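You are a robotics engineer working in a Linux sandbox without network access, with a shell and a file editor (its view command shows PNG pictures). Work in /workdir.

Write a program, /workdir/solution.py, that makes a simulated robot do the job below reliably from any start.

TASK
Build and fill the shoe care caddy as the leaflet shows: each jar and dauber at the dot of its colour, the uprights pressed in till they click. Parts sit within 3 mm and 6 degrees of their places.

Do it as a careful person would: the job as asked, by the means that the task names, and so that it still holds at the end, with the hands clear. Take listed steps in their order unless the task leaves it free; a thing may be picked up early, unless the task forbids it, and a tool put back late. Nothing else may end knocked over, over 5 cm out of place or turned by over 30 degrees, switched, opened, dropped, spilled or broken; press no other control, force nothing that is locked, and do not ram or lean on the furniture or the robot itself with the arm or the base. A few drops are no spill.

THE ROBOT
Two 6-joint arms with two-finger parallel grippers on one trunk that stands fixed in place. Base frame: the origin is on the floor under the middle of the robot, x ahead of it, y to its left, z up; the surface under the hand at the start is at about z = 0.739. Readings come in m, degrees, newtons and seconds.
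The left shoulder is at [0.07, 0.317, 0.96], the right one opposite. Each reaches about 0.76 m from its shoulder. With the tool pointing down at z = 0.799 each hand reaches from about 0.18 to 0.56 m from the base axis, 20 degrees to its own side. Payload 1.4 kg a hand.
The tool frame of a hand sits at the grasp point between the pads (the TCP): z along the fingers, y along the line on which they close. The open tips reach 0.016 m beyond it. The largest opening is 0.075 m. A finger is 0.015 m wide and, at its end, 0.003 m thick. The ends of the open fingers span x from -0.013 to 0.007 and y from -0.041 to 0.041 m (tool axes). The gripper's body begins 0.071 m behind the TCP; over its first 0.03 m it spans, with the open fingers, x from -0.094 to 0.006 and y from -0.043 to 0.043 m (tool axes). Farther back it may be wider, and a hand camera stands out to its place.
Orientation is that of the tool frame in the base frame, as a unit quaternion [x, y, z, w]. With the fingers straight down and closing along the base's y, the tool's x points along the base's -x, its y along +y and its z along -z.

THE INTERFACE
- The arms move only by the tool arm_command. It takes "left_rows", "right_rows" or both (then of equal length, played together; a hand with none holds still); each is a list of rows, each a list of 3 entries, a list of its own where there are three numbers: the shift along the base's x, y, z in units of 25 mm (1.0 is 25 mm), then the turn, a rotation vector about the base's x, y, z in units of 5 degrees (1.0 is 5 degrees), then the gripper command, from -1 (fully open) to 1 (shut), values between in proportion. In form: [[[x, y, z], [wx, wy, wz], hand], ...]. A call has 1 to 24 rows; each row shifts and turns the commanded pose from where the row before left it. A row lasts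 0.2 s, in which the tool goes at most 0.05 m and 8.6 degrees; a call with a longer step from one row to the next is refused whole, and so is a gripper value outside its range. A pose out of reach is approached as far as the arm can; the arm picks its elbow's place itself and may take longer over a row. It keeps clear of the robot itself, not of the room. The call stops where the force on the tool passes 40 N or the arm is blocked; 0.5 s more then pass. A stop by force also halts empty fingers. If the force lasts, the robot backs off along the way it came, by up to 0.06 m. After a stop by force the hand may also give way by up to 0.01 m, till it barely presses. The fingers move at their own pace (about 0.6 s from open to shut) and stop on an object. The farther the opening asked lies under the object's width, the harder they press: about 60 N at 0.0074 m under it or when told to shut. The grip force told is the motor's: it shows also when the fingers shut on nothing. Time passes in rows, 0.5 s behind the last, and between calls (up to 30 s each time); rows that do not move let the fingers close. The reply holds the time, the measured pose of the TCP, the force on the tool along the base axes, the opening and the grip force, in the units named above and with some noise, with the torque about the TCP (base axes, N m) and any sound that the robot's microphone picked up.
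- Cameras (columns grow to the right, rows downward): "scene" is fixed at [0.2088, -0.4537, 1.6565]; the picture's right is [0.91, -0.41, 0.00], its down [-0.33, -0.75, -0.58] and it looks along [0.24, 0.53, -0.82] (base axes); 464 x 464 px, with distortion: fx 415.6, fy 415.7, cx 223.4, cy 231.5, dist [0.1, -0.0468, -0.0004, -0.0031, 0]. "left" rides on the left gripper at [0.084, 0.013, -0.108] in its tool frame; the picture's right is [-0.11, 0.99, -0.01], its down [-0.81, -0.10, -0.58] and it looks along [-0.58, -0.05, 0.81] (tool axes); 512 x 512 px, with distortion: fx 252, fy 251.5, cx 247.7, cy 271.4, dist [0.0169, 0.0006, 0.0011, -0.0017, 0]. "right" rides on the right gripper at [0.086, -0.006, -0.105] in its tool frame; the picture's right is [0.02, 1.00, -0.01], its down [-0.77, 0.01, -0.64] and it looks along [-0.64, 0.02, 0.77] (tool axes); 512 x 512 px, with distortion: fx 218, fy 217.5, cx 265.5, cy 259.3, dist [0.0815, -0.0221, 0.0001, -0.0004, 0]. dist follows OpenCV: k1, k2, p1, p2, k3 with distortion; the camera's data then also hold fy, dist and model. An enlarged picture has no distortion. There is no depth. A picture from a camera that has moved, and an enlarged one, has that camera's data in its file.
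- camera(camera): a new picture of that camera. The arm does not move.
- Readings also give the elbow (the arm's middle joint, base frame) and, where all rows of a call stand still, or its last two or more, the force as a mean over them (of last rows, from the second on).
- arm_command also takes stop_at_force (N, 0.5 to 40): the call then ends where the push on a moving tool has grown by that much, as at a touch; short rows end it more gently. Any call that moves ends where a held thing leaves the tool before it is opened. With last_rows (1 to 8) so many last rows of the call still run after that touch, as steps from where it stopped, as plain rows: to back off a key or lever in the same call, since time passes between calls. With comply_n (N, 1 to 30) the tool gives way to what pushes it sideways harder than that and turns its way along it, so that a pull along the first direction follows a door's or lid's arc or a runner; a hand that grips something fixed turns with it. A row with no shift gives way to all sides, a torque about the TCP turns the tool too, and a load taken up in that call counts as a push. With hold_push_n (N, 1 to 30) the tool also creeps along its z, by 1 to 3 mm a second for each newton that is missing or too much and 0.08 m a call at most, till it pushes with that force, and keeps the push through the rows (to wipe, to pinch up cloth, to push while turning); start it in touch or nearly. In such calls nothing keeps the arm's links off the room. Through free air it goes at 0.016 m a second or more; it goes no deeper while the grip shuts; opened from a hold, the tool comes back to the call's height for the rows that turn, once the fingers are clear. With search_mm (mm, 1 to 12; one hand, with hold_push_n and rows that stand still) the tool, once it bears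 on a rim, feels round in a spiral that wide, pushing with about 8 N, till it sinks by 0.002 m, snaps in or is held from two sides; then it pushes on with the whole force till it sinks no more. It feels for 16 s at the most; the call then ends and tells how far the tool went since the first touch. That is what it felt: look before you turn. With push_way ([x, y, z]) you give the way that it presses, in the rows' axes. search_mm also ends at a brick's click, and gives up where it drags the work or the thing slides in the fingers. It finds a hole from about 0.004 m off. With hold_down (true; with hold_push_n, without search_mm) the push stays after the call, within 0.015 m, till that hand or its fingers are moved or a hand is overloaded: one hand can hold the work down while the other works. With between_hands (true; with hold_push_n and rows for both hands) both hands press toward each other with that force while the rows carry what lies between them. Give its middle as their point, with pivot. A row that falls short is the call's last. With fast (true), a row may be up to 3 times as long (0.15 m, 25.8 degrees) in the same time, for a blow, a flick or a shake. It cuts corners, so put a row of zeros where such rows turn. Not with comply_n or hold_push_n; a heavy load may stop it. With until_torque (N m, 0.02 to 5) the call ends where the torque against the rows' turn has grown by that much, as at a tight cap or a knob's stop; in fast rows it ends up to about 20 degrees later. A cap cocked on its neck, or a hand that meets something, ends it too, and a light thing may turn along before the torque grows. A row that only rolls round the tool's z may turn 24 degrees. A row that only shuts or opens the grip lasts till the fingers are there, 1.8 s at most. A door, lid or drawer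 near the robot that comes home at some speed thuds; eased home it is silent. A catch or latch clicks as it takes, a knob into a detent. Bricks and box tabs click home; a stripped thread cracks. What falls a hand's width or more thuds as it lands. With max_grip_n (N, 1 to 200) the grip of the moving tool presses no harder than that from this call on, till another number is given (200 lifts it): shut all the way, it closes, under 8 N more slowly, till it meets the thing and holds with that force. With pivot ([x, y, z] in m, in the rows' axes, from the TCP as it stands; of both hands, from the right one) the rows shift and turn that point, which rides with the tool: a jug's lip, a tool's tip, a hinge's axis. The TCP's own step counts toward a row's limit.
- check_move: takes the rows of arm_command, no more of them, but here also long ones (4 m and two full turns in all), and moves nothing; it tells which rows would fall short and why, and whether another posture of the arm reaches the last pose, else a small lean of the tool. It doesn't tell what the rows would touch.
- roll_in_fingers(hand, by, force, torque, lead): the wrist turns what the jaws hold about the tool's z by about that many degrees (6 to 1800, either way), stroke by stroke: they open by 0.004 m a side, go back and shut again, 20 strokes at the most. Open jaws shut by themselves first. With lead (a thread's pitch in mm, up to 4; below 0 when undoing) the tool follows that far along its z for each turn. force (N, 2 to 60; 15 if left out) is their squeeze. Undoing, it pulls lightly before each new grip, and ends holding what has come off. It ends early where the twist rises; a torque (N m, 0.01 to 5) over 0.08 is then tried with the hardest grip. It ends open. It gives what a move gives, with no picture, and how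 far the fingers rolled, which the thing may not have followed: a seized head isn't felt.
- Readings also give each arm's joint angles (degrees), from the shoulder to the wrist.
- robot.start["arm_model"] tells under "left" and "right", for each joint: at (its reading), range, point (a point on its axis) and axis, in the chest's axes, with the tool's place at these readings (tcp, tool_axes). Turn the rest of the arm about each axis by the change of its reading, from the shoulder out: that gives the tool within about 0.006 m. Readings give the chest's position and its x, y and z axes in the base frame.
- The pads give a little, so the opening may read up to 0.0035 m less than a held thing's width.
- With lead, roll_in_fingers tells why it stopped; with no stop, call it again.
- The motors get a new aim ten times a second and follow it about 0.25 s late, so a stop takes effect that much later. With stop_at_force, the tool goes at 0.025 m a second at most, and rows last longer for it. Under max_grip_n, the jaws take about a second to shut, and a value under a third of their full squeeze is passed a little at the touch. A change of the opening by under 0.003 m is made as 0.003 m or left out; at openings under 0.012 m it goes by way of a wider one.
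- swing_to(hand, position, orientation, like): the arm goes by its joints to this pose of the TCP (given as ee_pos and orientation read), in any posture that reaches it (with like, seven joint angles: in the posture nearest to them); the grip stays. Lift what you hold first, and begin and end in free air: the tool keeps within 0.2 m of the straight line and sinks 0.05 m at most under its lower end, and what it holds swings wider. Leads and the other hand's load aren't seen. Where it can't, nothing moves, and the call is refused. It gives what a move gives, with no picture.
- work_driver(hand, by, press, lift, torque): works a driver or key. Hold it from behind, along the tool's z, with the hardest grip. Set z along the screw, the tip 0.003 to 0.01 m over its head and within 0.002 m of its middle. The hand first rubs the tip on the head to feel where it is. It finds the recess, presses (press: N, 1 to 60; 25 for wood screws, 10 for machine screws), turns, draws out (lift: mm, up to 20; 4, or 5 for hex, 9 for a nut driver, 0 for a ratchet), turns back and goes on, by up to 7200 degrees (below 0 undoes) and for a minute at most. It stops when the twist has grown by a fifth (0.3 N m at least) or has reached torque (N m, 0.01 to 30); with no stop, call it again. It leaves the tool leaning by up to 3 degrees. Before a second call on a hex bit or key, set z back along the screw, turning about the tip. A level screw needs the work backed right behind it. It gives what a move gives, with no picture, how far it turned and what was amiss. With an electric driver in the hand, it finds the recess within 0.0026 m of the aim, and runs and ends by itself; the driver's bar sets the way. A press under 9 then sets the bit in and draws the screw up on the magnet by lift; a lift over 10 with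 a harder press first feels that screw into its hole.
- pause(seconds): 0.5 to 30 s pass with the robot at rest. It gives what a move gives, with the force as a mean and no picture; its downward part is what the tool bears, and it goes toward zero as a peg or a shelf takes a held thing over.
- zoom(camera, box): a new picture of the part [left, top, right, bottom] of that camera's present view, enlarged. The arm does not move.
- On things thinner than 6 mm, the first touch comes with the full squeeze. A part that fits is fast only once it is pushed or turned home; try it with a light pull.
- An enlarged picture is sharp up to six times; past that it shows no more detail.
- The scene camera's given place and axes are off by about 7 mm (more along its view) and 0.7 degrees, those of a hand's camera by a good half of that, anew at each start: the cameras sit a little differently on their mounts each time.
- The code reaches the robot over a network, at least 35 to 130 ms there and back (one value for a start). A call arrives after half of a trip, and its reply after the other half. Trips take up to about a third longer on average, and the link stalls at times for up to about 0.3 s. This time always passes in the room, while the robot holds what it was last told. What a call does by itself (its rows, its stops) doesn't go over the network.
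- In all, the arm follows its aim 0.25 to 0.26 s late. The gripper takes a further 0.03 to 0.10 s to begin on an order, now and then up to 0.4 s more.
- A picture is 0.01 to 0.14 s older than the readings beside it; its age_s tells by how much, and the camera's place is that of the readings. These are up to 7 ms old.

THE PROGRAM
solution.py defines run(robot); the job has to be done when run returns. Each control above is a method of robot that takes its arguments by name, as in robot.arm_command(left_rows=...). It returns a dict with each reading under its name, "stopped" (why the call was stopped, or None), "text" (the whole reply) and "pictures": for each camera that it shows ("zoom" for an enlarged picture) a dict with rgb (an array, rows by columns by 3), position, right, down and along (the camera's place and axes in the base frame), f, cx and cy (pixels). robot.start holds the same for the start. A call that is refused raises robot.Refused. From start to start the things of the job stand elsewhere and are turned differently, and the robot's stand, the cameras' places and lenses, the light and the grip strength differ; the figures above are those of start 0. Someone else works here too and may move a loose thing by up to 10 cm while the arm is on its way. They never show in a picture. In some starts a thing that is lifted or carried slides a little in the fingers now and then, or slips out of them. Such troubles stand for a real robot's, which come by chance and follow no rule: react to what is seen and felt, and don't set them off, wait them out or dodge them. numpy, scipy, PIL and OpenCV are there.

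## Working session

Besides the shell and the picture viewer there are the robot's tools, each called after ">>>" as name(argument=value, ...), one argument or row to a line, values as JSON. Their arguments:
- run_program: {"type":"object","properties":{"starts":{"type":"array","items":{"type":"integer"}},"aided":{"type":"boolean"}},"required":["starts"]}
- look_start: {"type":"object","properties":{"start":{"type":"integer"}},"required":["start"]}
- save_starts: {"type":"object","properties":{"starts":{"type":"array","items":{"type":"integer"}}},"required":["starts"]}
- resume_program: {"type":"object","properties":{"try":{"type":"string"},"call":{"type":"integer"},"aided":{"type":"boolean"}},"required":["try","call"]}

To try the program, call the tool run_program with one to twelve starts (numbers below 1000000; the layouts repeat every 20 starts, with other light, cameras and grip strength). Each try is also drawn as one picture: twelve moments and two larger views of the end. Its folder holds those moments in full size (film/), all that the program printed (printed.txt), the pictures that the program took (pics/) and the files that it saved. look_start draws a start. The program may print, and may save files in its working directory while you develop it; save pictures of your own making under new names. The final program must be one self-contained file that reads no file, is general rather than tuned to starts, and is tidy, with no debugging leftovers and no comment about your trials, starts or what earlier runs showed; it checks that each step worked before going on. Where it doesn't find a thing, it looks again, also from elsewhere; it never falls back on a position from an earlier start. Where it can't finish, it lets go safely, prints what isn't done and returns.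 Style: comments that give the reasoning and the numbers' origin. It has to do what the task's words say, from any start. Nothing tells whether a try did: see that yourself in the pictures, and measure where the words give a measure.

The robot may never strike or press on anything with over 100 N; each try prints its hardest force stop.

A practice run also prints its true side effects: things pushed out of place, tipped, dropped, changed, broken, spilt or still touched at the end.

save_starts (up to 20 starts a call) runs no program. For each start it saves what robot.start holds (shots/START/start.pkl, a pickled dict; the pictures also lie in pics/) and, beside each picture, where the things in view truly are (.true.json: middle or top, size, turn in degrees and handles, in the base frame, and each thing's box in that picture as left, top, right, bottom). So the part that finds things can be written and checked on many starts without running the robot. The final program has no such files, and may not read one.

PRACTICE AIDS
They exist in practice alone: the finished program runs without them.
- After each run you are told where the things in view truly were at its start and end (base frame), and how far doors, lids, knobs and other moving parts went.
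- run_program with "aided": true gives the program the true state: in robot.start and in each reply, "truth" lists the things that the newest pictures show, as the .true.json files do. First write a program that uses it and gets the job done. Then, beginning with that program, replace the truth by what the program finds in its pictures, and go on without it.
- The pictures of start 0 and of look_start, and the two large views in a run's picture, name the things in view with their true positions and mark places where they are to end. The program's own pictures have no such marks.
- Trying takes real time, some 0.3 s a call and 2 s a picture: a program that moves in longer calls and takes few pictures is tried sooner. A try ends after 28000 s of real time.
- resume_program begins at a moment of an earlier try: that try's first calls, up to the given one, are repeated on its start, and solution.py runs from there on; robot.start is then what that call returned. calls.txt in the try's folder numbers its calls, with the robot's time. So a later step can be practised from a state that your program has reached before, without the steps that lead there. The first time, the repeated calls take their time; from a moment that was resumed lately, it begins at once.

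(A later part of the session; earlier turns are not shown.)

```bash
cd /workdir && cat src/25_kit.py src/30_vision.py
```

```text
# ------------------------------------------------------------------------------------------------
# The kit, in mm as measured in enlarged pictures, for a box 277.5 mm long. All parts of a kit share
# one scale, which the calibration finds. The box's frame lies under its middle, with x along it and
# y towards the thick wall. Each part's frame lies at the end that goes in first, with z out of it.
# ------------------------------------------------------------------------------------------------
BOX_LENGTH, BOX_WIDTH, BOX_HEIGHT, BOX_FLOOR = 277.5, 161.8, 36.0, 7.7
SPINE_Y = -8.0                      # the line of the long divider, the uprights and the bar
SHORT_X, MORTISE_X = 33.7, 121.0
DOT_X = (-67.45, 0.0, 67.45)        # the jars' dots and the daubers' holes
JAR_Y, BRUSH_Y, DAUBER_Y = -41.1, 24.8, 67.9
SMALL_DOT_OFFSET = 16.1             # from a dauber's hole to its dot, along x


def box_shape(scale):
    inside = (BOX_FLOOR, BOX_HEIGHT)
    hollows = [(-98.7, 98.7, -70.9, 55.1, *inside),
               (-103.55, 103.55, SPINE_Y - 3.15, SPINE_Y + 3.15, *inside)]
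    for side in (-1, 1):
        hollows += [(side * SHORT_X - 3.15, side * SHORT_X + 3.15, -75.7, -70.9, *inside),
                    (side * MORTISE_X - 8.3, side * MORTISE_X + 8.3,
                     SPINE_Y - 20.4, SPINE_Y + 20.4, *inside)]
    body = (-BOX_LENGTH / 2, BOX_LENGTH / 2, -BOX_WIDTH / 2, BOX_WIDTH / 2, 0, BOX_HEIGHT)
    marks = [mark for x in DOT_X for mark in (
        ring((x, DAUBER_Y, BOX_HEIGHT), 5.3),
        ring((x + SMALL_DOT_OFFSET, DAUBER_Y, BOX_HEIGHT), 5.2),
        ring((x, JAR_Y, BOX_FLOOR), 11.65))]
    wood = blocks([body], hollows)
    # The contact shadow blurs the edges that lie on the table, so they are left out.
    wood.edges = wood.edges[wood.edges[:, :2, Z].any(1)]
    return Shape(scale, wood, *marks)


DIVIDER_THICKNESS, DIVIDER_HEIGHT = 4.7, 28.0
SHORT_SLOT_Y = 29.2                 # the slot of a short divider, from its middle
SHOULDER, PEG_HOLE, UPRIGHT_HEIGHT = 114.0, 135.8, 149.2
BAR_WIDTH, BAR_THICKNESS = 35.8, 16.0
PEG_SHAFT = 41.1
PEG_TIP_Y = 21.7                    # beyond the spine; the head is then 1.5 mm short of the bar
RACK_FLOOR = 4.7                    # parts in a rack stand this far above the table
CREAMS = ("red", "brown", "black")
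ON_FACE, ON_SIDE, UPSIDE_DOWN = spin(Y, 90 * DEG), spin(X, 90 * DEG), spin(X, 180 * DEG)


def plank(along_x, along_y, low, high, x=0.0, y=0.0):
    return (x - along_x / 2, x + along_x / 2, y - along_y / 2, y + along_y / 2, low, high)


def brush_back():
    """A plank with rounded corners and a rounded upper edge."""
    outlines = []
    for inset, height in ((0, 23.7), (0, 41.2), (0.9, 43.4), (3.1, 44.3)):
        corner = apply(spin(Z, np.pi / 32), circle(height * UP, 11.7 - inset))
        outlines.append(corner + np.sign(corner) * (80.4, 11.1, 0))
    return convex(np.vstack(outlines))


GRIP = np.dtype([("pose", float, (4, 4)), ("width", float), ("cost", float)])
PAD, TIP = 8.0, 16.0                # the middle of the pads' ends and the tips, beyond the TCP


def pinches(points, width, yaws=(0,), lean=60, roll=0, depth=PAD, cost=0.0, scale=1.0):
    """Tool poses in a part's frame that close on these points, along y at a yaw of 0.

    The tool leans about the closing line and rolls across it by up to so many degrees. The first
    point is the best one.
    """
    index, *angles = grid(range(len(points)), yaws, np.linspace(-roll, roll, roll // 12 * 2 + 1),
                          np.linspace(-lean, lean, lean // 7 * 2 + 1)).T
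    yaw, roll, lean = np.array(angles) * DEG
    grips = np.zeros(len(index), GRIP)
    grips["pose"] = (shift(np.array(points)[index.astype(int)] * scale * MM) @ spin(Z, yaw)
                     @ spin(X, roll) @ spin(Y, np.pi + lean) @ shift(-depth * MM * UP))
    grips["width"] = width * scale * MM
    grips["cost"] = cost + length(np.subtract(points, points[0]))[index.astype(int)] / 40
    return grips


class Kind:
    """What parts of one kind share. Lengths are given in mm at the nominal scale.

    turns: how many turns about z leave it as it was; laid_out: its pose over the table at first;
    fallen: the other ways in which it can lie; rack: the height of its rack; grips: to carry it;
    holds: to slide it on the table; entry: how far it goes into its seat; play: how far off the
    middle it may be and still go in.
    """

    def __init__(self, name, scale, shape, turns, grips, entry=BOX_HEIGHT - BOX_FLOOR, play=2.0,
                 laid_out=np.eye(4), fallen=(), rack=0.0, holds=()):
        self.name, self.shape = name, shape
        self.turns = spin(Z, np.arange(turns) * 2 * np.pi / turns)
        self.grips, self.holds = (np.concatenate([np.zeros(0, GRIP), *each]) for each in (grips, holds))
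        self.entry, self.play, self.rack = np.array([entry, play, rack]) * scale * MM
        self.rests = [shift((scale - 1) * laid_out[:3, 3]) @ laid_out]
        self.rests += [shift(-apply(turn, shape.corners)[:, Z].min() * UP) @ turn for turn in fallen]
        self.on_table = self.rests[1:] if rack else self.rests
        # Small balls along its edges stand for it while it is moved.
        index = np.unique(np.rint(shape.points / (10 * MM)), axis=0, return_index=True)[1]
        self.balls = np.c_[shape.points[index], np.full(len(index), 2 * MM)]


def kinds_of_parts(scale):
    pinch = functools.partial(pinches, scale=scale)
    # Shut fingertips that bear on a flat top draw a thing near that the jaws cannot reach round.
    bear_on = functools.partial(pinch, width=0, yaws=range(0, 180, 30), lean=42, roll=72, depth=TIP)
    level, racked = np.eye(4), shift(RACK_FLOOR * MM * UP)
    on_head = spin(X, 87 * DEG)         # a stick with a head lies on both, a little off level
    kinds = {}

    def add(name, pieces, **facts):
        kinds[name] = Kind(name, scale, Shape(scale, *pieces), **facts)

    kinds["box"] = Kind("box", scale, box_shape(scale), turns=1, grips=[], holds=[
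        pinch([(x, DAUBER_Y, 22) for x in (-20, 30)], 25.8, (0, 180)),
        pinch([(x, -75.9, 22) for x in (0, -60, 60)], 10, (0, 180)),
        pinch([(x, y, 22) for x in (-118.7, 118.7) for y in (28, -44)], 40, (90, 270))])
    add("long divider",
        [blocks([plank(204.9, DIVIDER_THICKNESS, 0, DIVIDER_HEIGHT)],
                [plank(6.2, DIVIDER_THICKNESS, 13.5, DIVIDER_HEIGHT, x=x) for x in (-SHORT_X, SHORT_X)])],
        turns=2, play=0.8, laid_out=racked, rack=15, fallen=[level, ON_SIDE],
        grips=[pinch([(x, 0, 21) for x in (0, -55, 55)], DIVIDER_THICKNESS)])
    add("short divider",
        [blocks([plank(DIVIDER_THICKNESS, 75.6, 0, DIVIDER_HEIGHT)],
                [plank(DIVIDER_THICKNESS, 6.2, 0, 14.5, y=SHORT_SLOT_Y)])],
        turns=1, play=0.75, laid_out=racked, rack=15, fallen=[level, ON_FACE],
        grips=[pinch([(0, 0, 21)], DIVIDER_THICKNESS, (90, 270))])
    add("brush",
        [blocks([plank(171, 38, 0, 23.7)]).painted("black"), brush_back().painted("dark wood")],
        turns=2, fallen=[spin(X, 82 * DEG), UPSIDE_DOWN],
        grips=[pinch([(x, 0, 36) for x in (0, -25, 25)], 45.5)],
        holds=[pinch([(x, 0, 34) for x in (40, 70)], 48, (0, 180), lean=70, roll=24, depth=11)])
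    add("jar",
        [turned((22.8, 0), (23.7, 2.6)).painted("cream"),
         turned((23.7, 2.6), (23.7, 25.5)).painted(None),
         turned((25, 25.5), (25, 42.8), (23.4, 45.5)).painted("cream")],
        turns=24, fallen=[ON_SIDE, UPSIDE_DOWN],
        grips=[pinch([(0, 0, 37)], 50)],
        holds=[pinch([(0, 0, z) for z in (36, 28)], 54, lean=70, roll=36, depth=12)])
    add("dauber",
        [turned((4.2, 0), (5, 1.2), (5, 60)),
         turned((6, 60), (12.5, 65.6), (12.5, 79.8)).painted("cream"),
         turned((10.6, 79.8), (10.3, 97)).painted("cream")],
        turns=24, play=0.8, laid_out=racked, rack=26, fallen=[on_head],
        grips=[pinch([(0, 0, 71)], 25)])
    add("upright",
        [blocks([plank(15.7, 39.7, 0, SHOULDER), plank(15.7, 19.7, SHOULDER, UPRIGHT_HEIGHT)]),
         *[ring((0, y, PEG_HOLE), 4.3, Y) for y in (-9.85, 9.85)]],
        turns=2, play=0.5, laid_out=racked, rack=26, fallen=[level, ON_FACE, ON_SIDE],
        grips=[pinch([(0, 0, 125)], 15.7, [90]), pinch([(0, 0, 130)], 19.7, cost=0.2)])
    add("bar",
        [blocks([plank(285.6, BAR_WIDTH, 0, BAR_THICKNESS)],
                [plank(17.3, 21.2, 0, BAR_THICKNESS, x=x) for x in (-MORTISE_X, MORTISE_X)])],
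        turns=2, entry=UPRIGHT_HEIGHT - SHOULDER, play=0.75, fallen=[ON_SIDE],
        grips=[pinch([(x, 0, 11) for x in (0, -25, 25)], BAR_WIDTH)],
        holds=[bear_on([(x, 0, BAR_THICKNESS) for x in (0, -40, 40)])])
    add("peg",
        [turned((2.6, 0), (4, 4.1), (4, PEG_SHAFT)),
         turned((8, PEG_SHAFT), (8, 55.3), (6.6, 56.7)).painted("blue")],
        turns=24, entry=31.5, play=1.2, laid_out=shift(11.8 * MM * UP) @ ON_SIDE, rack=6,
        fallen=[on_head, UPSIDE_DOWN], grips=[pinch([(0, 0, 50)], 16, lean=126, depth=11)])
    return kinds
# ------------------------------------------------------------------------------------------------
# Pictures, and the fit of shapes to the edges in them.
# ------------------------------------------------------------------------------------------------
CAMERA_SPREAD = spread(1.2, 0.25)       # of a hand camera's pose once the arm is calibrated


class View:
    """An enlarged picture from a hand's camera; enlarged pictures are free of distortion."""

    def __init__(self, picture, arm):
        self.rgb = cv2.GaussianBlur(np.asarray(picture["rgb"], np.uint8), (0, 0), 0.8)
        self.size = len(self.rgb)
        self.focal = picture["f"]
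        self.centre = np.array([picture["cx"], picture["cy"]])
        self.stated_pose = stated_camera(picture)
        self.arm = arm
        self.postures = [(each, each.joints, each.width) for each in (arm, arm.other)]
        self.labels = None
        self.relocate()

    def relocate(self):
        """Works out, by the present calibration, where the camera and both arms were."""
        self.pose = self.arm.true_camera(self.postures[0][1], self.stated_pose)
        self.balls = np.vstack([arm.balls(joints, width) for arm, joints, width in self.postures])

    def pixels(self, points):
        """Where points given in the camera's frame show."""
        return points[..., :2] / np.maximum(points[..., 2:], MM) * self.focal + self.centre

    def frames(self, pixels):
        return ((pixels > 4) & (pixels < self.size - 5)).all(-1)

    def colours(self, pixels):
        where = np.asarray(pixels, np.float32).reshape(len(pixels), -1, 2)
        found = cv2.remap(self.rgb, where, None, cv2.INTER_LINEAR, borderMode=cv2.BORDER_REPLICATE)
        return found.reshape(pixels.shape[:-1] + (3,)).astype(np.float32)

    def colours_at(self, points):
        return self.colours(self.pixels(apply(inverse(self.pose), points)))

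    def on_level(self, pixels, height):
        """Where the rays through these pixels meet a level plane."""
        rays = np.c_[(pixels - self.centre) / self.focal, np.ones(len(pixels))] @ self.pose[:3, :3].T
        return self.pose[:3, 3] + rays * (height - self.pose[Z, 3]) / np.minimum(rays[:, 2:], -0.05)

    def shows(self, points, things=()):
        """Which points of the room are in the picture and behind neither an arm nor a thing."""
        shown = self.frames(self.pixels(apply(inverse(self.pose), points)))
        shown[shown] = in_sight(self.pose[:3, 3], points[shown], self.balls, things)
        return shown

    def edges_across(self, pixels, normals, reach):
        """The four strongest edges within reach of each pixel along its normal: offset, weight."""
        steps = np.arange(-reach - 2, reach + 3)
        line = pixels[:, None] + steps[:, None] * normals[:, None]
        aside = (normals[:, ::-1] * (-1.5, 1.5))[:, None]
        profile = sum(self.colours(line + side * aside) for side in (-1, 0, 1)) / 3
        slope = length(profile[:, 2:] - profile[:, :-2])
        before, here, after = slope[:, :-2], slope[:, 1:-1], slope[:, 2:]
        contrast = here * ((here > before) & (here >= after)) / (length(profile[:, 2:-2]) + 40)
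        offsets = steps[2:-2] + (before - after) / np.minimum(2 * (before + after) - 4 * here, -1e-6)
        best = np.argsort(-contrast, axis=1)[:, :4]
        # Grain and noise stay near 2 % contrast; an edge between two faces has 10 % or more.
        weights = np.clip((np.take_along_axis(contrast, best, 1) - 0.02) / 0.08, 0, 1)
        return np.take_along_axis(offsets, best, 1), weights


def stated_camera(picture):
    pose = shift(picture["position"])
    axes = np.array([picture["right"], picture["down"], picture["along"]]).T
    pose[:3, :3] = Rotation.from_matrix(axes).as_matrix()
    return pose


def in_sight(eye, points, balls, things=()):
    """Which points have a free line to the eye. 3 mm on each ball close the gaps between them."""
    rays, centres = unit(points - eye), balls[:, :3] - eye
    along = rays @ centres.T
    passes = length(centres) ** 2 - along ** 2 > (balls[:, 3] + 3 * MM) ** 2
    # The balls of the camera's own housing and stalk lie at the eye, out of its view.
    aside = (along < 0) | (along > length(points - eye)[:, None]) | (length(centres) < 0.05)
    free = (passes | aside).all(1)
    for thing in things:
        centre = thing.middle - eye
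        near = free & (length(np.cross(rays, centre)) < thing.shape.radius)
        if near.any():
            local = inverse(thing.pose)
            free[near] = ~thing.shape.crossed(place(local, eye), apply(local, points[near]),
                                              0.7 * MM).any(1)
    return free


class Link:
    """An uncertain pose. Its spread is given in the frame of the pivot, which it turns about."""

    def __init__(self, pose, sigma, pivot=None):
        self.pivot = pose if pivot is None else pivot
        self.rest = inverse(self.pivot) @ pose
        self.sigma = sigma
        self.change = np.zeros(6)

    @property
    def pose(self):
        return self.pivot @ nudge(self.change) @ self.rest


class Sight:
    """The edges of a shape that a view shows.

    camera is the view's own link and chain leads from the room to the shape, so one fit can join
    both cameras, the box and a part that hangs on one camera's hand.
    """

    def __init__(self, view, shape, camera, chain, hiding=(), floor=None):
        self.view, self.camera, self.chain = view, camera, chain
        to_camera = self.frames()[0]
        index = shape.edges_seen_from(inverse(to_camera)[:3, 3])
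        # Keep a point every few pixels, so that far and foreshortened edges count for less.
        ends = [view.pixels(apply(to_camera, shape.points[index] + side * shape.steps[index]))
                for side in (-0.5, 0.5)]
        drawn = np.cumsum(length(ends[1] - ends[0]) * view.frames(ends[0]) * view.frames(ends[1]))
        index = index[np.diff(drawn // max(3.0, drawn.max(initial=0) / 600), prepend=0) > 0]
        shown = view.shows(apply(view.pose @ to_camera, shape.points[index]), hiding)
        if floor is not None:
            shown &= apply(camera.pose @ to_camera, shape.points[index])[:, Z] > floor
        self.points, self.steps = shape.points[index[shown]], shape.steps[index[shown]]
        self.found = np.zeros(len(self.points))

    def frames(self):
        """The shape's frame and each link's pivot, as the camera has them."""
        frame = inverse(self.camera.pose)
        pivots = [(self.camera, -1, frame @ self.camera.pivot @ shift(self.camera.change[:3]))]
        for link in self.chain:
            pivots.append((link, 1, frame @ link.pivot @ shift(link.change[:3])))
            frame = frame @ link.pose
        return frame, pivots

    def search(self, tolerance):
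        """Looks for edges on both sides of where the links now put the shape's."""
        frame = self.frames()[0]
        points = apply(frame, self.points)
        pixels = self.view.pixels(points)
        ahead = self.view.pixels(apply(frame, self.points + 0.1 * self.steps))
        self.normals = unit(ahead - pixels)[:, ::-1] * (1, -1)
        self.per_metre = self.view.focal / max(np.median(points[:, Z]), 0.05)
        self.window = max(tolerance * self.per_metre, 0.7)
        offsets, self.weights = self.view.edges_across(pixels, self.normals,
                                                       int(2.5 * self.window) + 1)
        self.targets = (pixels * self.normals).sum(1)[:, None] + offsets

    def equations(self, links):
        """Weighted misses of the edge points, and how they change with the links."""
        frame, pivots = self.frames()
        points = apply(frame, self.points)
        misses = self.targets - (self.view.pixels(points) * self.normals).sum(1)[:, None]
        belief = self.weights * np.exp(-0.5 * (misses / self.window) ** 2)
        total = belief.sum(1)
        self.found = np.minimum(1.3 * total / (total + 0.3), 1)
        depth = np.maximum(points[:, 2:], MM)
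        inward = -(self.normals * points[:, :2]).sum(1, keepdims=True) / depth
        slope = np.c_[self.normals, inward] * self.view.focal / depth
        rows = np.zeros((len(points), len(links), 6))
        for link, sign, pivot in pivots:
            lever = np.cross(points - pivot[:3, 3], slope)
            rows[:, links.index(link)] += sign * np.c_[slope @ pivot[:3, :3], lever @ pivot[:3, :3]]
        # Neighbouring points share the model's error, so each counts as good to only about 1 mm.
        weight = np.sqrt(self.found / (2 + (MM * self.per_metre) ** 2 + (2 * self.window) ** 2))
        return (rows.reshape(len(points), -1) * weight[:, None],
                (belief * misses).sum(1) / (total + 1e-9) * weight)


def fit(sights, tolerance, finest=0.3 * MM):
    """Moves the links till the edges match, narrowing the search. Returns the information matrix."""
    links = list(dict.fromkeys(link for s in sights for link in (s.camera, *s.chain)))
    sigma = np.concatenate([link.sigma for link in links])
    sights = [sight for sight in sights if len(sight.points)]
    rounds = int(np.ceil(np.log(tolerance / finest) / np.log(1.7))) + 1
    for window in np.geomspace(tolerance, finest, rounds):
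        for sight in sights:
            sight.search(window)
        for _ in range(3):
            information = np.diag(sigma ** -2.0)
            pull = -np.concatenate([link.change for link in links]) / sigma ** 2
            for sight in sights:
                rows, misses = sight.equations(links)
                information += rows.T @ rows
                pull += rows.T @ misses
            for link, step in zip(links, np.linalg.solve(information, pull).reshape(-1, 6)):
                link.change = link.change + step
    return information


def match(sights):
    """The share of the expected edge points that the last fit found; a few points prove nothing."""
    found = np.concatenate([sight.found for sight in sights])
    return found.sum() / max(len(found), 30)


def best_of(tries, link, links, fit_once, enough=0.95):
    """Repeats a fit with one link started at random. Keeps the best one and returns its match.

    A thin part's two edges look alike, so a single fit may settle on the wrong one.
    """
    start, results = [each.change for each in links], []
    while len(results) < tries and not any(quality > enough for quality, _ in results):
        for each, change in zip(links, start):
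            each.change = change
        if results:
            link.change = link.change + RANDOM.normal(size=6) * link.sigma
        results.append((fit_once(), [each.change for each in links]))
    quality, best = max(results, key=lambda result: result[0])
    for each, change in zip(links, best):
        each.change = change
    return quality
```

```bash
cd /workdir && cat src/40_arm.py src/50_room.py
```

```text
# ------------------------------------------------------------------------------------------------
# The arms. Axes, lengths and ranges are those of robot.start["arm_model"], with the angles counted
# from the posture that has the upper arm upright and the forearm and the hand straight ahead.
# ------------------------------------------------------------------------------------------------
JOINT_AXES = (Z, Y, Y, Y, Z, X)
JOINT_STEPS = ((0, 0, 0), (0.02, 0, 0), (0, 0, 0.264), (0.245, 0, 0.06), (0.074, 0, 0),
               (0.0353, 0, 0))
WRIST_TO_TOOL = shift((0.131, 0, -0.044)) @ spin(Y, 90 * DEG)
JOINT_LOW = np.array([-148, -88, -68, -88, -88, -118]) * DEG    # at -76 the elbow is straight
JOINT_HIGH = np.array([148, 118, 85, 88, 88, 118]) * DEG
# N m per radian: the force readings against the joints' give when the tool bears on something.
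JOINT_STIFFNESS = np.array([80.0, 80.0, 80.0, 10.0, 10.0, 10.0])
WIDEST = 0.075
# What the calibration finds: the joints' offsets, their give under the arm's own weight (per N m,
# behind the motors' readings), the pose of the arm's foot and that of the camera on its bracket.
# The usual values and their spreads come from fitting this model to measured camera poses.
OFFSETS, GIVE, FOOT, BRACKET = slice(0, 6), slice(6, 10), slice(10, 16), slice(16, 22)
USUAL_CALIBRATION = np.r_[np.zeros(6), 0.05, 0.05, 0.35, 0.85, 0, 0, 0, 0, -0.8, np.zeros(7)] * DEG
CALIBRATION_SPREAD = np.r_[np.array([0.8, 0.8, 0.8, 3, 2, 3, 0.03, 0.05, 0.3, 0.3]) * DEG,
                           spread((9, 2, 2), (0.25, 0.6, 0.01)), spread(4, 0.4)]


def finger_balls():
    """Balls (x, y, z, radius) that fill one finger, in the tool's frame with the pad on y = 0."""
    # Height along the tool, back edge and thickness in mm, from a side view of the finger.
    outline = ((14.5, -6, 3), (8, -11, 4.5), (0, -17, 6), (-10, -25, 9), (-21, -35, 13),
               (-33, -48, 17), (-46, -72, 21), (-60, -92, 24))
    return np.array([(x, thick / 2, z, thick / 2) for z, back, thick in outline
                     for x in np.linspace(back + thick / 2, 6.5 - thick / 2,
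                                          int((6.5 - back) / max(thick, 6.5)) + 1)]) * MM


FINGER_BALLS = finger_balls()
# The gripper's body as the robot's description gives it, its motor and the camera's stalk.
HAND_BALLS = np.vstack([grid((-80, -56, -32, -8), (-28, 0, 28), [-80], [20]),
                        grid([-44], [0], (-112, -140, -166), [35]),
                        grid((10, 30, 50, 70), [0], [-120], [9])]) * MM
# By the joint whose frame they ride on: upper arm, forearm, wrist motor.
LINK_BALLS = {1: grid([0], [0], (50, 105, 160, 215, 264), [48]) * MM,
              2: np.array([(50, 0, 50, 48), (100, 0, 60, 44), (150, 0, 60, 44), (200, 0, 60, 44),
                           (245, 0, 60, 46)]) * MM,
              3: np.array([(30, 0, 35, 42), (74, 0, 62, 42)]) * MM}
FINGER_COUNT = 2 * len(FINGER_BALLS)
HAND_COUNT = FINGER_COUNT + len(HAND_BALLS) + 1


def joint_frames(foot, joints):
    """The frames of the six joints and of the tool."""
    frame, frames = foot, []
    for index, (axis, step) in enumerate(zip(JOINT_AXES, JOINT_STEPS)):
        frame = frame @ shift(step) @ spin(axis, joints[..., index])
        frames.append(frame)
    return frames + [frame @ WRIST_TO_TOOL]


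def solve_joints(foot, tool):
    """The joints for a tool pose, elbow up. Out of reach, the elbow comes out beyond its range."""
    wrist = inverse(foot) @ tool @ inverse(shift(JOINT_STEPS[5]) @ WRIST_TO_TOOL)
    x, y, z = np.moveaxis(wrist[..., :3, 3], -1, 0)
    swing = np.arctan2(y, x)
    turn = spin(Z, -swing) @ wrist
    pitch = np.arctan2(-turn[..., Z, X], turn[..., X, X])
    out = np.hypot(x, y) - JOINT_STEPS[1][X] - JOINT_STEPS[4][X] * np.cos(pitch)
    up = z + JOINT_STEPS[4][X] * np.sin(pitch)
    upper, fore = length(np.array(JOINT_STEPS[2:4]))
    bend = np.arccos(np.clip((out ** 2 + up ** 2 - upper ** 2 - fore ** 2) / (2 * upper * fore), -1, 1))
    lean = np.arctan2(out, up) - np.arctan2(fore * np.sin(bend), upper + fore * np.cos(bend))
    elbow = bend - np.arctan2(JOINT_STEPS[3][X], JOINT_STEPS[3][Z])
    return np.stack([swing, lean, elbow, pitch - lean - elbow,
                     np.arcsin(np.clip(turn[..., Y, X], -1, 1)),
                     np.arctan2(-turn[..., Y, Z], turn[..., Y, Y])], -1)


def joint_room(joints):
    """How far the joint nearest to an end of its range is from it."""
    return np.minimum(joints - JOINT_LOW, JOINT_HIGH - joints).min(-1)


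def weight_torques(joints):
    """N m on the second to fifth joint, for estimated link masses of 1.5, 1, 0.8 and 0.7 kg."""
    lean, fore, pitch = np.moveaxis(np.cumsum(joints[..., 1:4], -1), -1, 0)
    wrist = (1 + 0.5 * np.cos(joints[..., 4])) * np.cos(pitch) + 0.2 * np.sin(pitch)
    elbow = wrist + 4.8 * np.cos(fore) + 1.4 * np.sin(fore)
    return np.stack([elbow + 8.4 * np.sin(lean), elbow, wrist,
                     -0.5 * np.sin(pitch) * np.sin(joints[..., 4])], -1)


def carry_balls(frame, balls):
    centres = apply(frame, balls[..., :3])
    return np.concatenate([centres, np.broadcast_to(balls[..., 3:], centres.shape[:-1] + (1,))], -1)


class Arm:
    """One arm. Joints are as its motors read them; poses are true ones, by the calibration."""

    def __init__(self, robot, name):
        self.robot, self.name = robot, name
        self.side = 1 if name == "left" else -1
        self.shoulder = np.array([0.06, 0.3 * self.side, 0.96])
        self.calibration = USUAL_CALIBRATION
        self.other = None
        self.held = None
        self.clicks = 0                     # how many have been heard
        self.read(robot.start)
        self.aim = self.stated_tool         # the pose last commanded, which rows count from
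        self.opening = WIDEST               # the opening last commanded
        picture = robot.start["pictures"][name]
        self.focal, self.centre = picture["f"], np.array([picture["cx"], picture["cy"]])
        self.picture_size = len(picture["rgb"])
        self.stated_mount = inverse(self.stated_tool) @ stated_camera(picture)

    def read(self, reply):
        angles = reply[f"{self.name}_joint angles"]
        self.joints = np.array([-self.side * angles[0], angles[1], angles[3] - 90, angles[4],
                                self.side * (angles[5] - 90), -self.side * angles[6]]) * DEG
        self.stated_tool = shift(reply[f"{self.name}_ee_pos"])
        self.stated_tool[:3, :3] = Rotation.from_quat(reply[f"{self.name}_orientation"]).as_matrix()
        self.width = reply[f"{self.name}_grip_width"]
        self.clicks += any(line.startswith("heard") and ("snap" in line or "click" in line)
                           for line in reply["text"].splitlines())

    def mirrored(self, degrees):
        """Joints for this arm from angles that are written for the right one."""
        return np.asarray(degrees) * (-self.side, 1, 1, 1, -self.side, -self.side) * DEG

    @property
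    def foot(self):
        return shift(self.shoulder) @ nudge(self.calibration[FOOT])

    def joint_error(self, joints):
        error = np.zeros(joints.shape) + self.calibration[OFFSETS]
        error[..., 1:5] += self.calibration[GIVE] * weight_torques(joints)
        return error

    def frames(self, joints):
        return joint_frames(self.foot, joints + self.joint_error(joints))

    def stated(self, joints):
        """The tool's pose as the robot states it in this posture."""
        return joint_frames(shift(self.shoulder), joints)[-1]

    def joints_for(self, tool):
        true = solve_joints(self.foot, tool)
        return true - self.joint_error(true - self.calibration[OFFSETS])

    def room(self, joints):
        """Room to the joints' ends, which bound both what is commanded and where a joint truly is."""
        return np.minimum(joint_room(joints), joint_room(joints + self.joint_error(joints)))

    def correction(self, joints):
        """What turns a pose as the robot states it into the true one, in this posture."""
        return self.frames(joints)[-1] @ inverse(self.stated(joints))

    def true_camera(self, joints, stated):
        return self.correction(joints) @ stated @ nudge(self.calibration[BRACKET])

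    @property
    def tool(self):
        return self.correction(self.joints) @ self.stated_tool

    @property
    def lead(self):
        """How far the command is ahead of the reading. The joints are springs, so it tells the push."""
        return difference(self.stated_tool, self.aim)

    def pressing(self, joints, force):
        """The pose to command so that the fingertips bear on something with this force."""
        *frames, tool = joint_frames(shift(self.shoulder), joints)
        torques = [np.cross(place(tool, TIP * MM * UP) - frame[:3, 3], force) @ frame[:3, axis]
                   for frame, axis in zip(frames, JOINT_AXES)]
        return self.stated(np.clip(joints + torques / JOINT_STIFFNESS, JOINT_LOW, JOINT_HIGH))

    @property
    def mount(self):
        return self.stated_mount @ nudge(self.calibration[BRACKET])

    def hand_balls(self, width):
        """Fingers, body and camera in the tool's frame, for one opening or for several."""
        camera = np.r_[place(self.mount, -12 * MM * UP), 15 * MM]
        balls = np.vstack([FINGER_BALLS, FINGER_BALLS * (1, -1, 1, 1), HAND_BALLS, camera])
        apart = np.zeros(balls.shape)
        apart[:FINGER_COUNT, Y] = np.sign(balls[:FINGER_COUNT, Y]) / 2
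        return balls + np.multiply.outer(width, apart)

    def balls(self, joints, width):
        """Balls that fill the hand, then the upper arm, the forearm and the wrist."""
        frames = self.frames(joints)
        return np.concatenate([carry_balls(frames[-1], self.hand_balls(width))]
                              + [carry_balls(frames[joint], balls)
                                 for joint, balls in LINK_BALLS.items()], -2)

    def play(self, aims):
        """Commands these stated poses in turn; a stop is trouble."""
        rows = []
        for aim in aims:
            change = difference(self.aim, aim)
            # A little under the interface's limits for a row, 50 mm and 8.6 degrees.
            count = int(max(length(change[:3]) / 0.045, length(change[3:]) / (8 * DEG))) + 1
            rows += [[(change[:3] / count / 0.025).tolist(), (change[3:] / count / (5 * DEG)).tolist(),
                      float(np.clip(1 - 2 * self.opening / WIDEST, -1, 1))]] * count
            self.aim = aim
        for first in range(0, len(rows), 24):
            reply = self.robot.arm_command(**{f"{self.name}_rows": rows[first:first + 24]})
            self.read(reply)
            self.other.read(reply)
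            if reply["stopped"]:
                self.aim = self.stated_tool
                raise Trouble(f"the {self.name} arm was stopped: {reply['stopped']}")

    def sweep(self, postures):
        """Goes through these postures along straight lines in joint space."""
        steps = joint_steps([self.joints, *postures], 5 * DEG)
        # Half a step at each end eases the soft joints into and out of the move.
        steps = np.vstack([steps[:2].mean(0), steps[1:-1], steps[-2:].mean(0), steps[-1]])
        self.play(self.stated(steps))

    def glide(self, tool, step=8 * MM):
        """Goes straight to a pose, a step in each row.

        The command keeps the lead that it has over the reading. That makes up for sag and friction,
        so each repeat comes closer.
        """
        change = difference(self.stated_tool, self.stated(self.joints_for(tool)))
        count = int(max(length(change[:3]) / step, length(change[3:]) / (4 * DEG))) + 1
        self.play([advance(self.aim, change * (row + 1) / count) for row in range(count)])

    def settle(self, tool, tolerance=0.8 * MM):
        for _ in range(5):
            if length(difference(self.tool, tool) * (1, 1, 1, 0.05, 0.05, 0.05)) < tolerance:
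                break
            self.glide(tool)

    def set_jaws(self, opening):
        self.opening = min(opening, WIDEST)
        self.play([self.aim])

    def zoom(self, middle, half):
        half = int(np.clip(half, self.picture_size / 12, self.picture_size / 2))
        column, row = np.clip(middle, half, self.picture_size - half).astype(int).tolist()
        reply = self.robot.zoom(camera=self.name,
                                box=[column - half, row - half, column + half, row + half])
        return View(reply["pictures"]["zoom"], self)

    def look_at(self, points, margin):
        """A picture just wide enough for these points and a margin (m) round them."""
        local = apply(inverse(self.tool @ self.mount), points)
        depth = np.maximum(local[:, 2:], 0.03)
        pixels = np.vstack([(local[:, :2] + side * margin) / depth for side in (-1, 1)])
        pixels = np.clip(pixels * self.focal + self.centre, 0, self.picture_size)
        return self.zoom((pixels.min(0) + pixels.max(0)) / 2, np.ptp(pixels, axis=0).max() / 2)

    def look_round(self):
        """The two upper corners of the camera's view, enlarged; the gripper fills the rest."""
        return [self.zoom((column, 0), 0.29 * self.picture_size) for column in (0, self.picture_size)]


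def joint_steps(postures, step):
    """The postures with more in between, so that no joint turns by more than a step."""
    legs = [np.linspace(start, end, int(np.abs(end - start).max() / step) + 2)[1:]
            for start, end in zip(postures, postures[1:])]
    return np.vstack([postures[0], *legs])
# ------------------------------------------------------------------------------------------------
# What is known of the room, and how the arms get through it.
# ------------------------------------------------------------------------------------------------
CELL = 2 * MM                               # of the maps of the table
MAP_ORIGIN = np.array([-0.05, -0.85])       # the maps cover what the arms reach ahead of the robot
MAP_CELLS = (480, 850)
TALLEST = 0.19                              # an upright in its stand, and 25 mm to spare
PARKED = (10, -12, 13, 77, 0, 0)            # hand high and drawn in, in front of its shoulder
# Free of walls before anything is seen: the robot's own stand and the space between its hands.
FREE_AT_FIRST = np.array([(x, side * y) for x, y in ((-0.2, 0.42), (0.13, 0.42), (0.36, 0.36), (0.54, 0.2))
                          for side in (-1, 1)])


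class Thing:
    def __init__(self, name, shape, pose=None):
        self.name, self.shape, self.pose = name, shape, pose

    @property
    def middle(self):
        return place(self.pose, self.shape.middle)

    @property
    def corners(self):
        return apply(self.pose, self.shape.corners)

    def distance(self, points):
        return self.shape.distances(apply(inverse(self.pose), points)).min(-1)


class Part(Thing):
    """A part of the kit. Once it is in the box, it moves with the box."""

    def __init__(self, kind, colour=None, goal=None):
        self.box = None
        super().__init__(f"{colour} {kind.name}" if colour else kind.name, kind.shape)
        self.kind, self.colour = kind, colour
        self.goal = goal            # its place in the box's frame
        self.racked = True          # still as it was laid out
        self.mates = []             # the parts that it goes onto or into
        self.done = False
        self.in_hand = None         # its pose in the tool's frame while it is held

    @property
    def pose(self):
        return self.box.pose @ self.local if self.box else self.local

    @pose.setter
    def pose(self, pose):
        self.local = inverse(self.box.pose) @ pose if self.box else pose

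    def tie_to(self, box):
        self.box, self.pose = box, self.pose


def cells_at(points):
    """Indices into the maps of the table."""
    index = np.clip(np.rint((points[..., :2] - MAP_ORIGIN) / CELL), 0, np.array(MAP_CELLS) - 1)
    return tuple(np.moveaxis(index.astype(int), -1, 0))


def fill_cells(cells, points, value):
    """Fills the outline of the points on a map."""
    outline = np.rint((points[:, 1::-1] - MAP_ORIGIN[::-1]) / CELL).astype(np.int32)
    cv2.fillConvexPoly(cells, cv2.convexHull(outline), value)


def gap_between(balls, others):
    """The narrowest gap between each set of balls and one other set."""
    centres = balls[..., :3].astype(np.float32)
    squares = ((centres ** 2).sum(-1)[..., None] + (others[:, :3] ** 2).sum(-1).astype(np.float32)
               - 2 * centres @ others[:, :3].T.astype(np.float32))
    return ((np.sqrt(np.maximum(squares, 0)) - others[:, 3].astype(np.float32)).min(-1)
            - balls[..., 3]).min(-1)


def gap_to_things(balls, things):
    """The narrowest gap between each set of balls and the things; 50 mm stands for plenty."""
    gaps = np.full(balls.shape[:-1], 0.05)
    for thing in things:
        near = length(balls[..., :3] - thing.middle) - balls[..., 3] < thing.shape.radius + 0.05
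        near &= balls[..., Z] - balls[..., 3] < thing.corners[:, Z].max() + 0.05
        gaps[near] = np.minimum(gaps[near], thing.distance(balls[near][:, :3]) - balls[near][:, 3])
    return gaps.min(-1)


class Room:
    def __init__(self, robot):
        self.arms = left, right = Arm(robot, "left"), Arm(robot, "right")
        left.other, right.other = right, left
        self.table = 0.739          # as the robot's description has it, till it is measured
        self.scale = 1.0
        self.box = Thing("box", box_shape(self.scale))
        self.parts = []
        self.walls = self.table_edges = ConvexHull(FREE_AT_FIRST).equations
        self.clutter = np.full(MAP_CELLS, TALLEST)      # heights of what is not a part of the kit
        self.racks = np.zeros(MAP_CELLS)                # heights of the racks that parts stood in
        self.bare = np.zeros(MAP_CELLS, bool)           # where the table is known to be empty
        # The robot's platform, its mast and the feet of its arms, from pictures of the robot.
        self.stand = Thing("stand", Shape(1, blocks([
            (-135, 135, -405, 405, 600, 895), (-45, 45, -45, 45, 895, 1700),
            (5, 115, 245, 355, 895, 990), (5, 115, -355, -245, 895, 990)])), np.eye(4))

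    def things(self, but=()):
        """The box and the parts that rest at a known place."""
        held = [arm.held for arm in self.arms]
        return [thing for thing in [self.box, *self.parts]
                if thing.pose is not None and thing not in held and thing not in but]

    def gap_to_room(self, balls, small=8 * MM):
        """Gap to the table, the walls and the clutter.

        Fingertips work right beside the parts, closer than the clutter is mapped, so low clutter
        does not count for their small balls.
        """
        clutter = self.clutter[cells_at(balls)]
        clutter = clutter * ((balls[..., 3] > small) | (clutter > 0.07))
        above = balls[..., Z] - self.table - clutter
        inside = -(balls[..., :2] @ self.walls[:, :2].T + self.walls[:, 2]).max(-1)
        return (np.minimum(above, inside) - balls[..., 3]).min(-1)

    def clearance(self, arm, joints, width, other=None, but=()):
        """The narrowest gap round the arm in each posture; other is the other arm's balls."""
        balls = arm.balls(joints, width)
        hand, upper_arm = balls[..., :HAND_COUNT, :], balls[..., HAND_COUNT:HAND_COUNT + 5, :]
        if other is None:
            other = arm.other.balls(arm.other.joints, arm.other.width)
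        camera = hand[..., -1:, :]
        folded = (length(camera[..., :3] - upper_arm[..., :3]) - camera[..., 3] - upper_arm[..., 3])
        # The robot keeps its own distance from itself, so plans leave it 15 mm more there.
        itself = np.minimum.reduce([gap_between(balls, other), gap_to_things(hand, [self.stand]),
                                    folded.min(-1)]) - 15 * MM
        return np.minimum.reduce([self.gap_to_room(balls), gap_to_things(balls, self.things(but)),
                                  itself])

    def route_clearance(self, arm, joints):
        """Like clearance, with what the hand holds."""
        gaps = self.clearance(arm, joints, arm.width if arm.held else max(arm.width, arm.opening))
        if arm.held:
            load = carry_balls(arm.frames(joints)[-1] @ arm.held.in_hand, arm.held.kind.balls)
            gaps = np.minimum.reduce([
                gaps, self.gap_to_room(load, 0), gap_to_things(load, self.things() + [self.stand]),
                gap_between(load, arm.other.balls(arm.other.joints, arm.other.width))])
        return gaps

    def route(self, arm, goal):
        """Postures that lead to the goal: straight if that is clear, else by way of others."""
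        ends = np.array([arm.joints, goal])
        at_ends = self.route_clearance(arm, ends) - 2 * MM
        tips = arm.frames(ends)[-1][:, :3, 3]

        def is_clear(postures):
            steps = joint_steps(postures, 2.5 * DEG)
            away = length(arm.frames(steps)[-1][:, None, :3, 3] - tips)
            # The arm trails its aim and cuts corners: 18 mm, less only where it sets out or arrives.
            needed = np.minimum((at_ends + 0.1 * away).min(1), 18 * MM)
            return (self.route_clearance(arm, steps) > needed).all()

        if is_clear(ends):
            return [goal]
        # Leaning the upper arm back lifts the hand; the rest of a detour is drawn at random.
        for wildness in np.linspace(0.1, 1.5, 150):
            lift = RANDOM.uniform(0, 30, (3, 1)) * (0, -1, 0.3, 0.4, 0, 0) * min(1, 3 * wildness)
            stray = RANDOM.normal(0, 15, (3, 6)) * wildness * np.array([[0.3], [1], [0.3]])
            detour = np.clip(np.linspace(*ends, 3) + (lift + stray) * DEG,
                             JOINT_LOW + 4 * DEG, JOINT_HIGH - 4 * DEG)
            if is_clear([arm.joints, *detour, goal]):
                return [*detour, goal]
        raise NoWay(f"there is no clear way for the {arm.name} arm")

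    def travel(self, arm, goal):
        if np.abs(goal - arm.joints).max() > 1.5 * DEG:
            arm.sweep(self.route(arm, goal))

    def travel_to_best(self, arm, postures, worth):
        """Goes to the posture of most worth that there is a way to."""
        for goal in postures[np.argsort(-worth)[:6]]:
            with contextlib.suppress(NoWay):
                return self.travel(arm, goal)
        raise NoWay(f"there is no place for the {arm.name} hand to look from")

    def park(self, arm):
        self.travel(arm, arm.mirrored(PARKED))

    def free_arms(self):
        return [arm for arm in self.arms if not arm.held]
```

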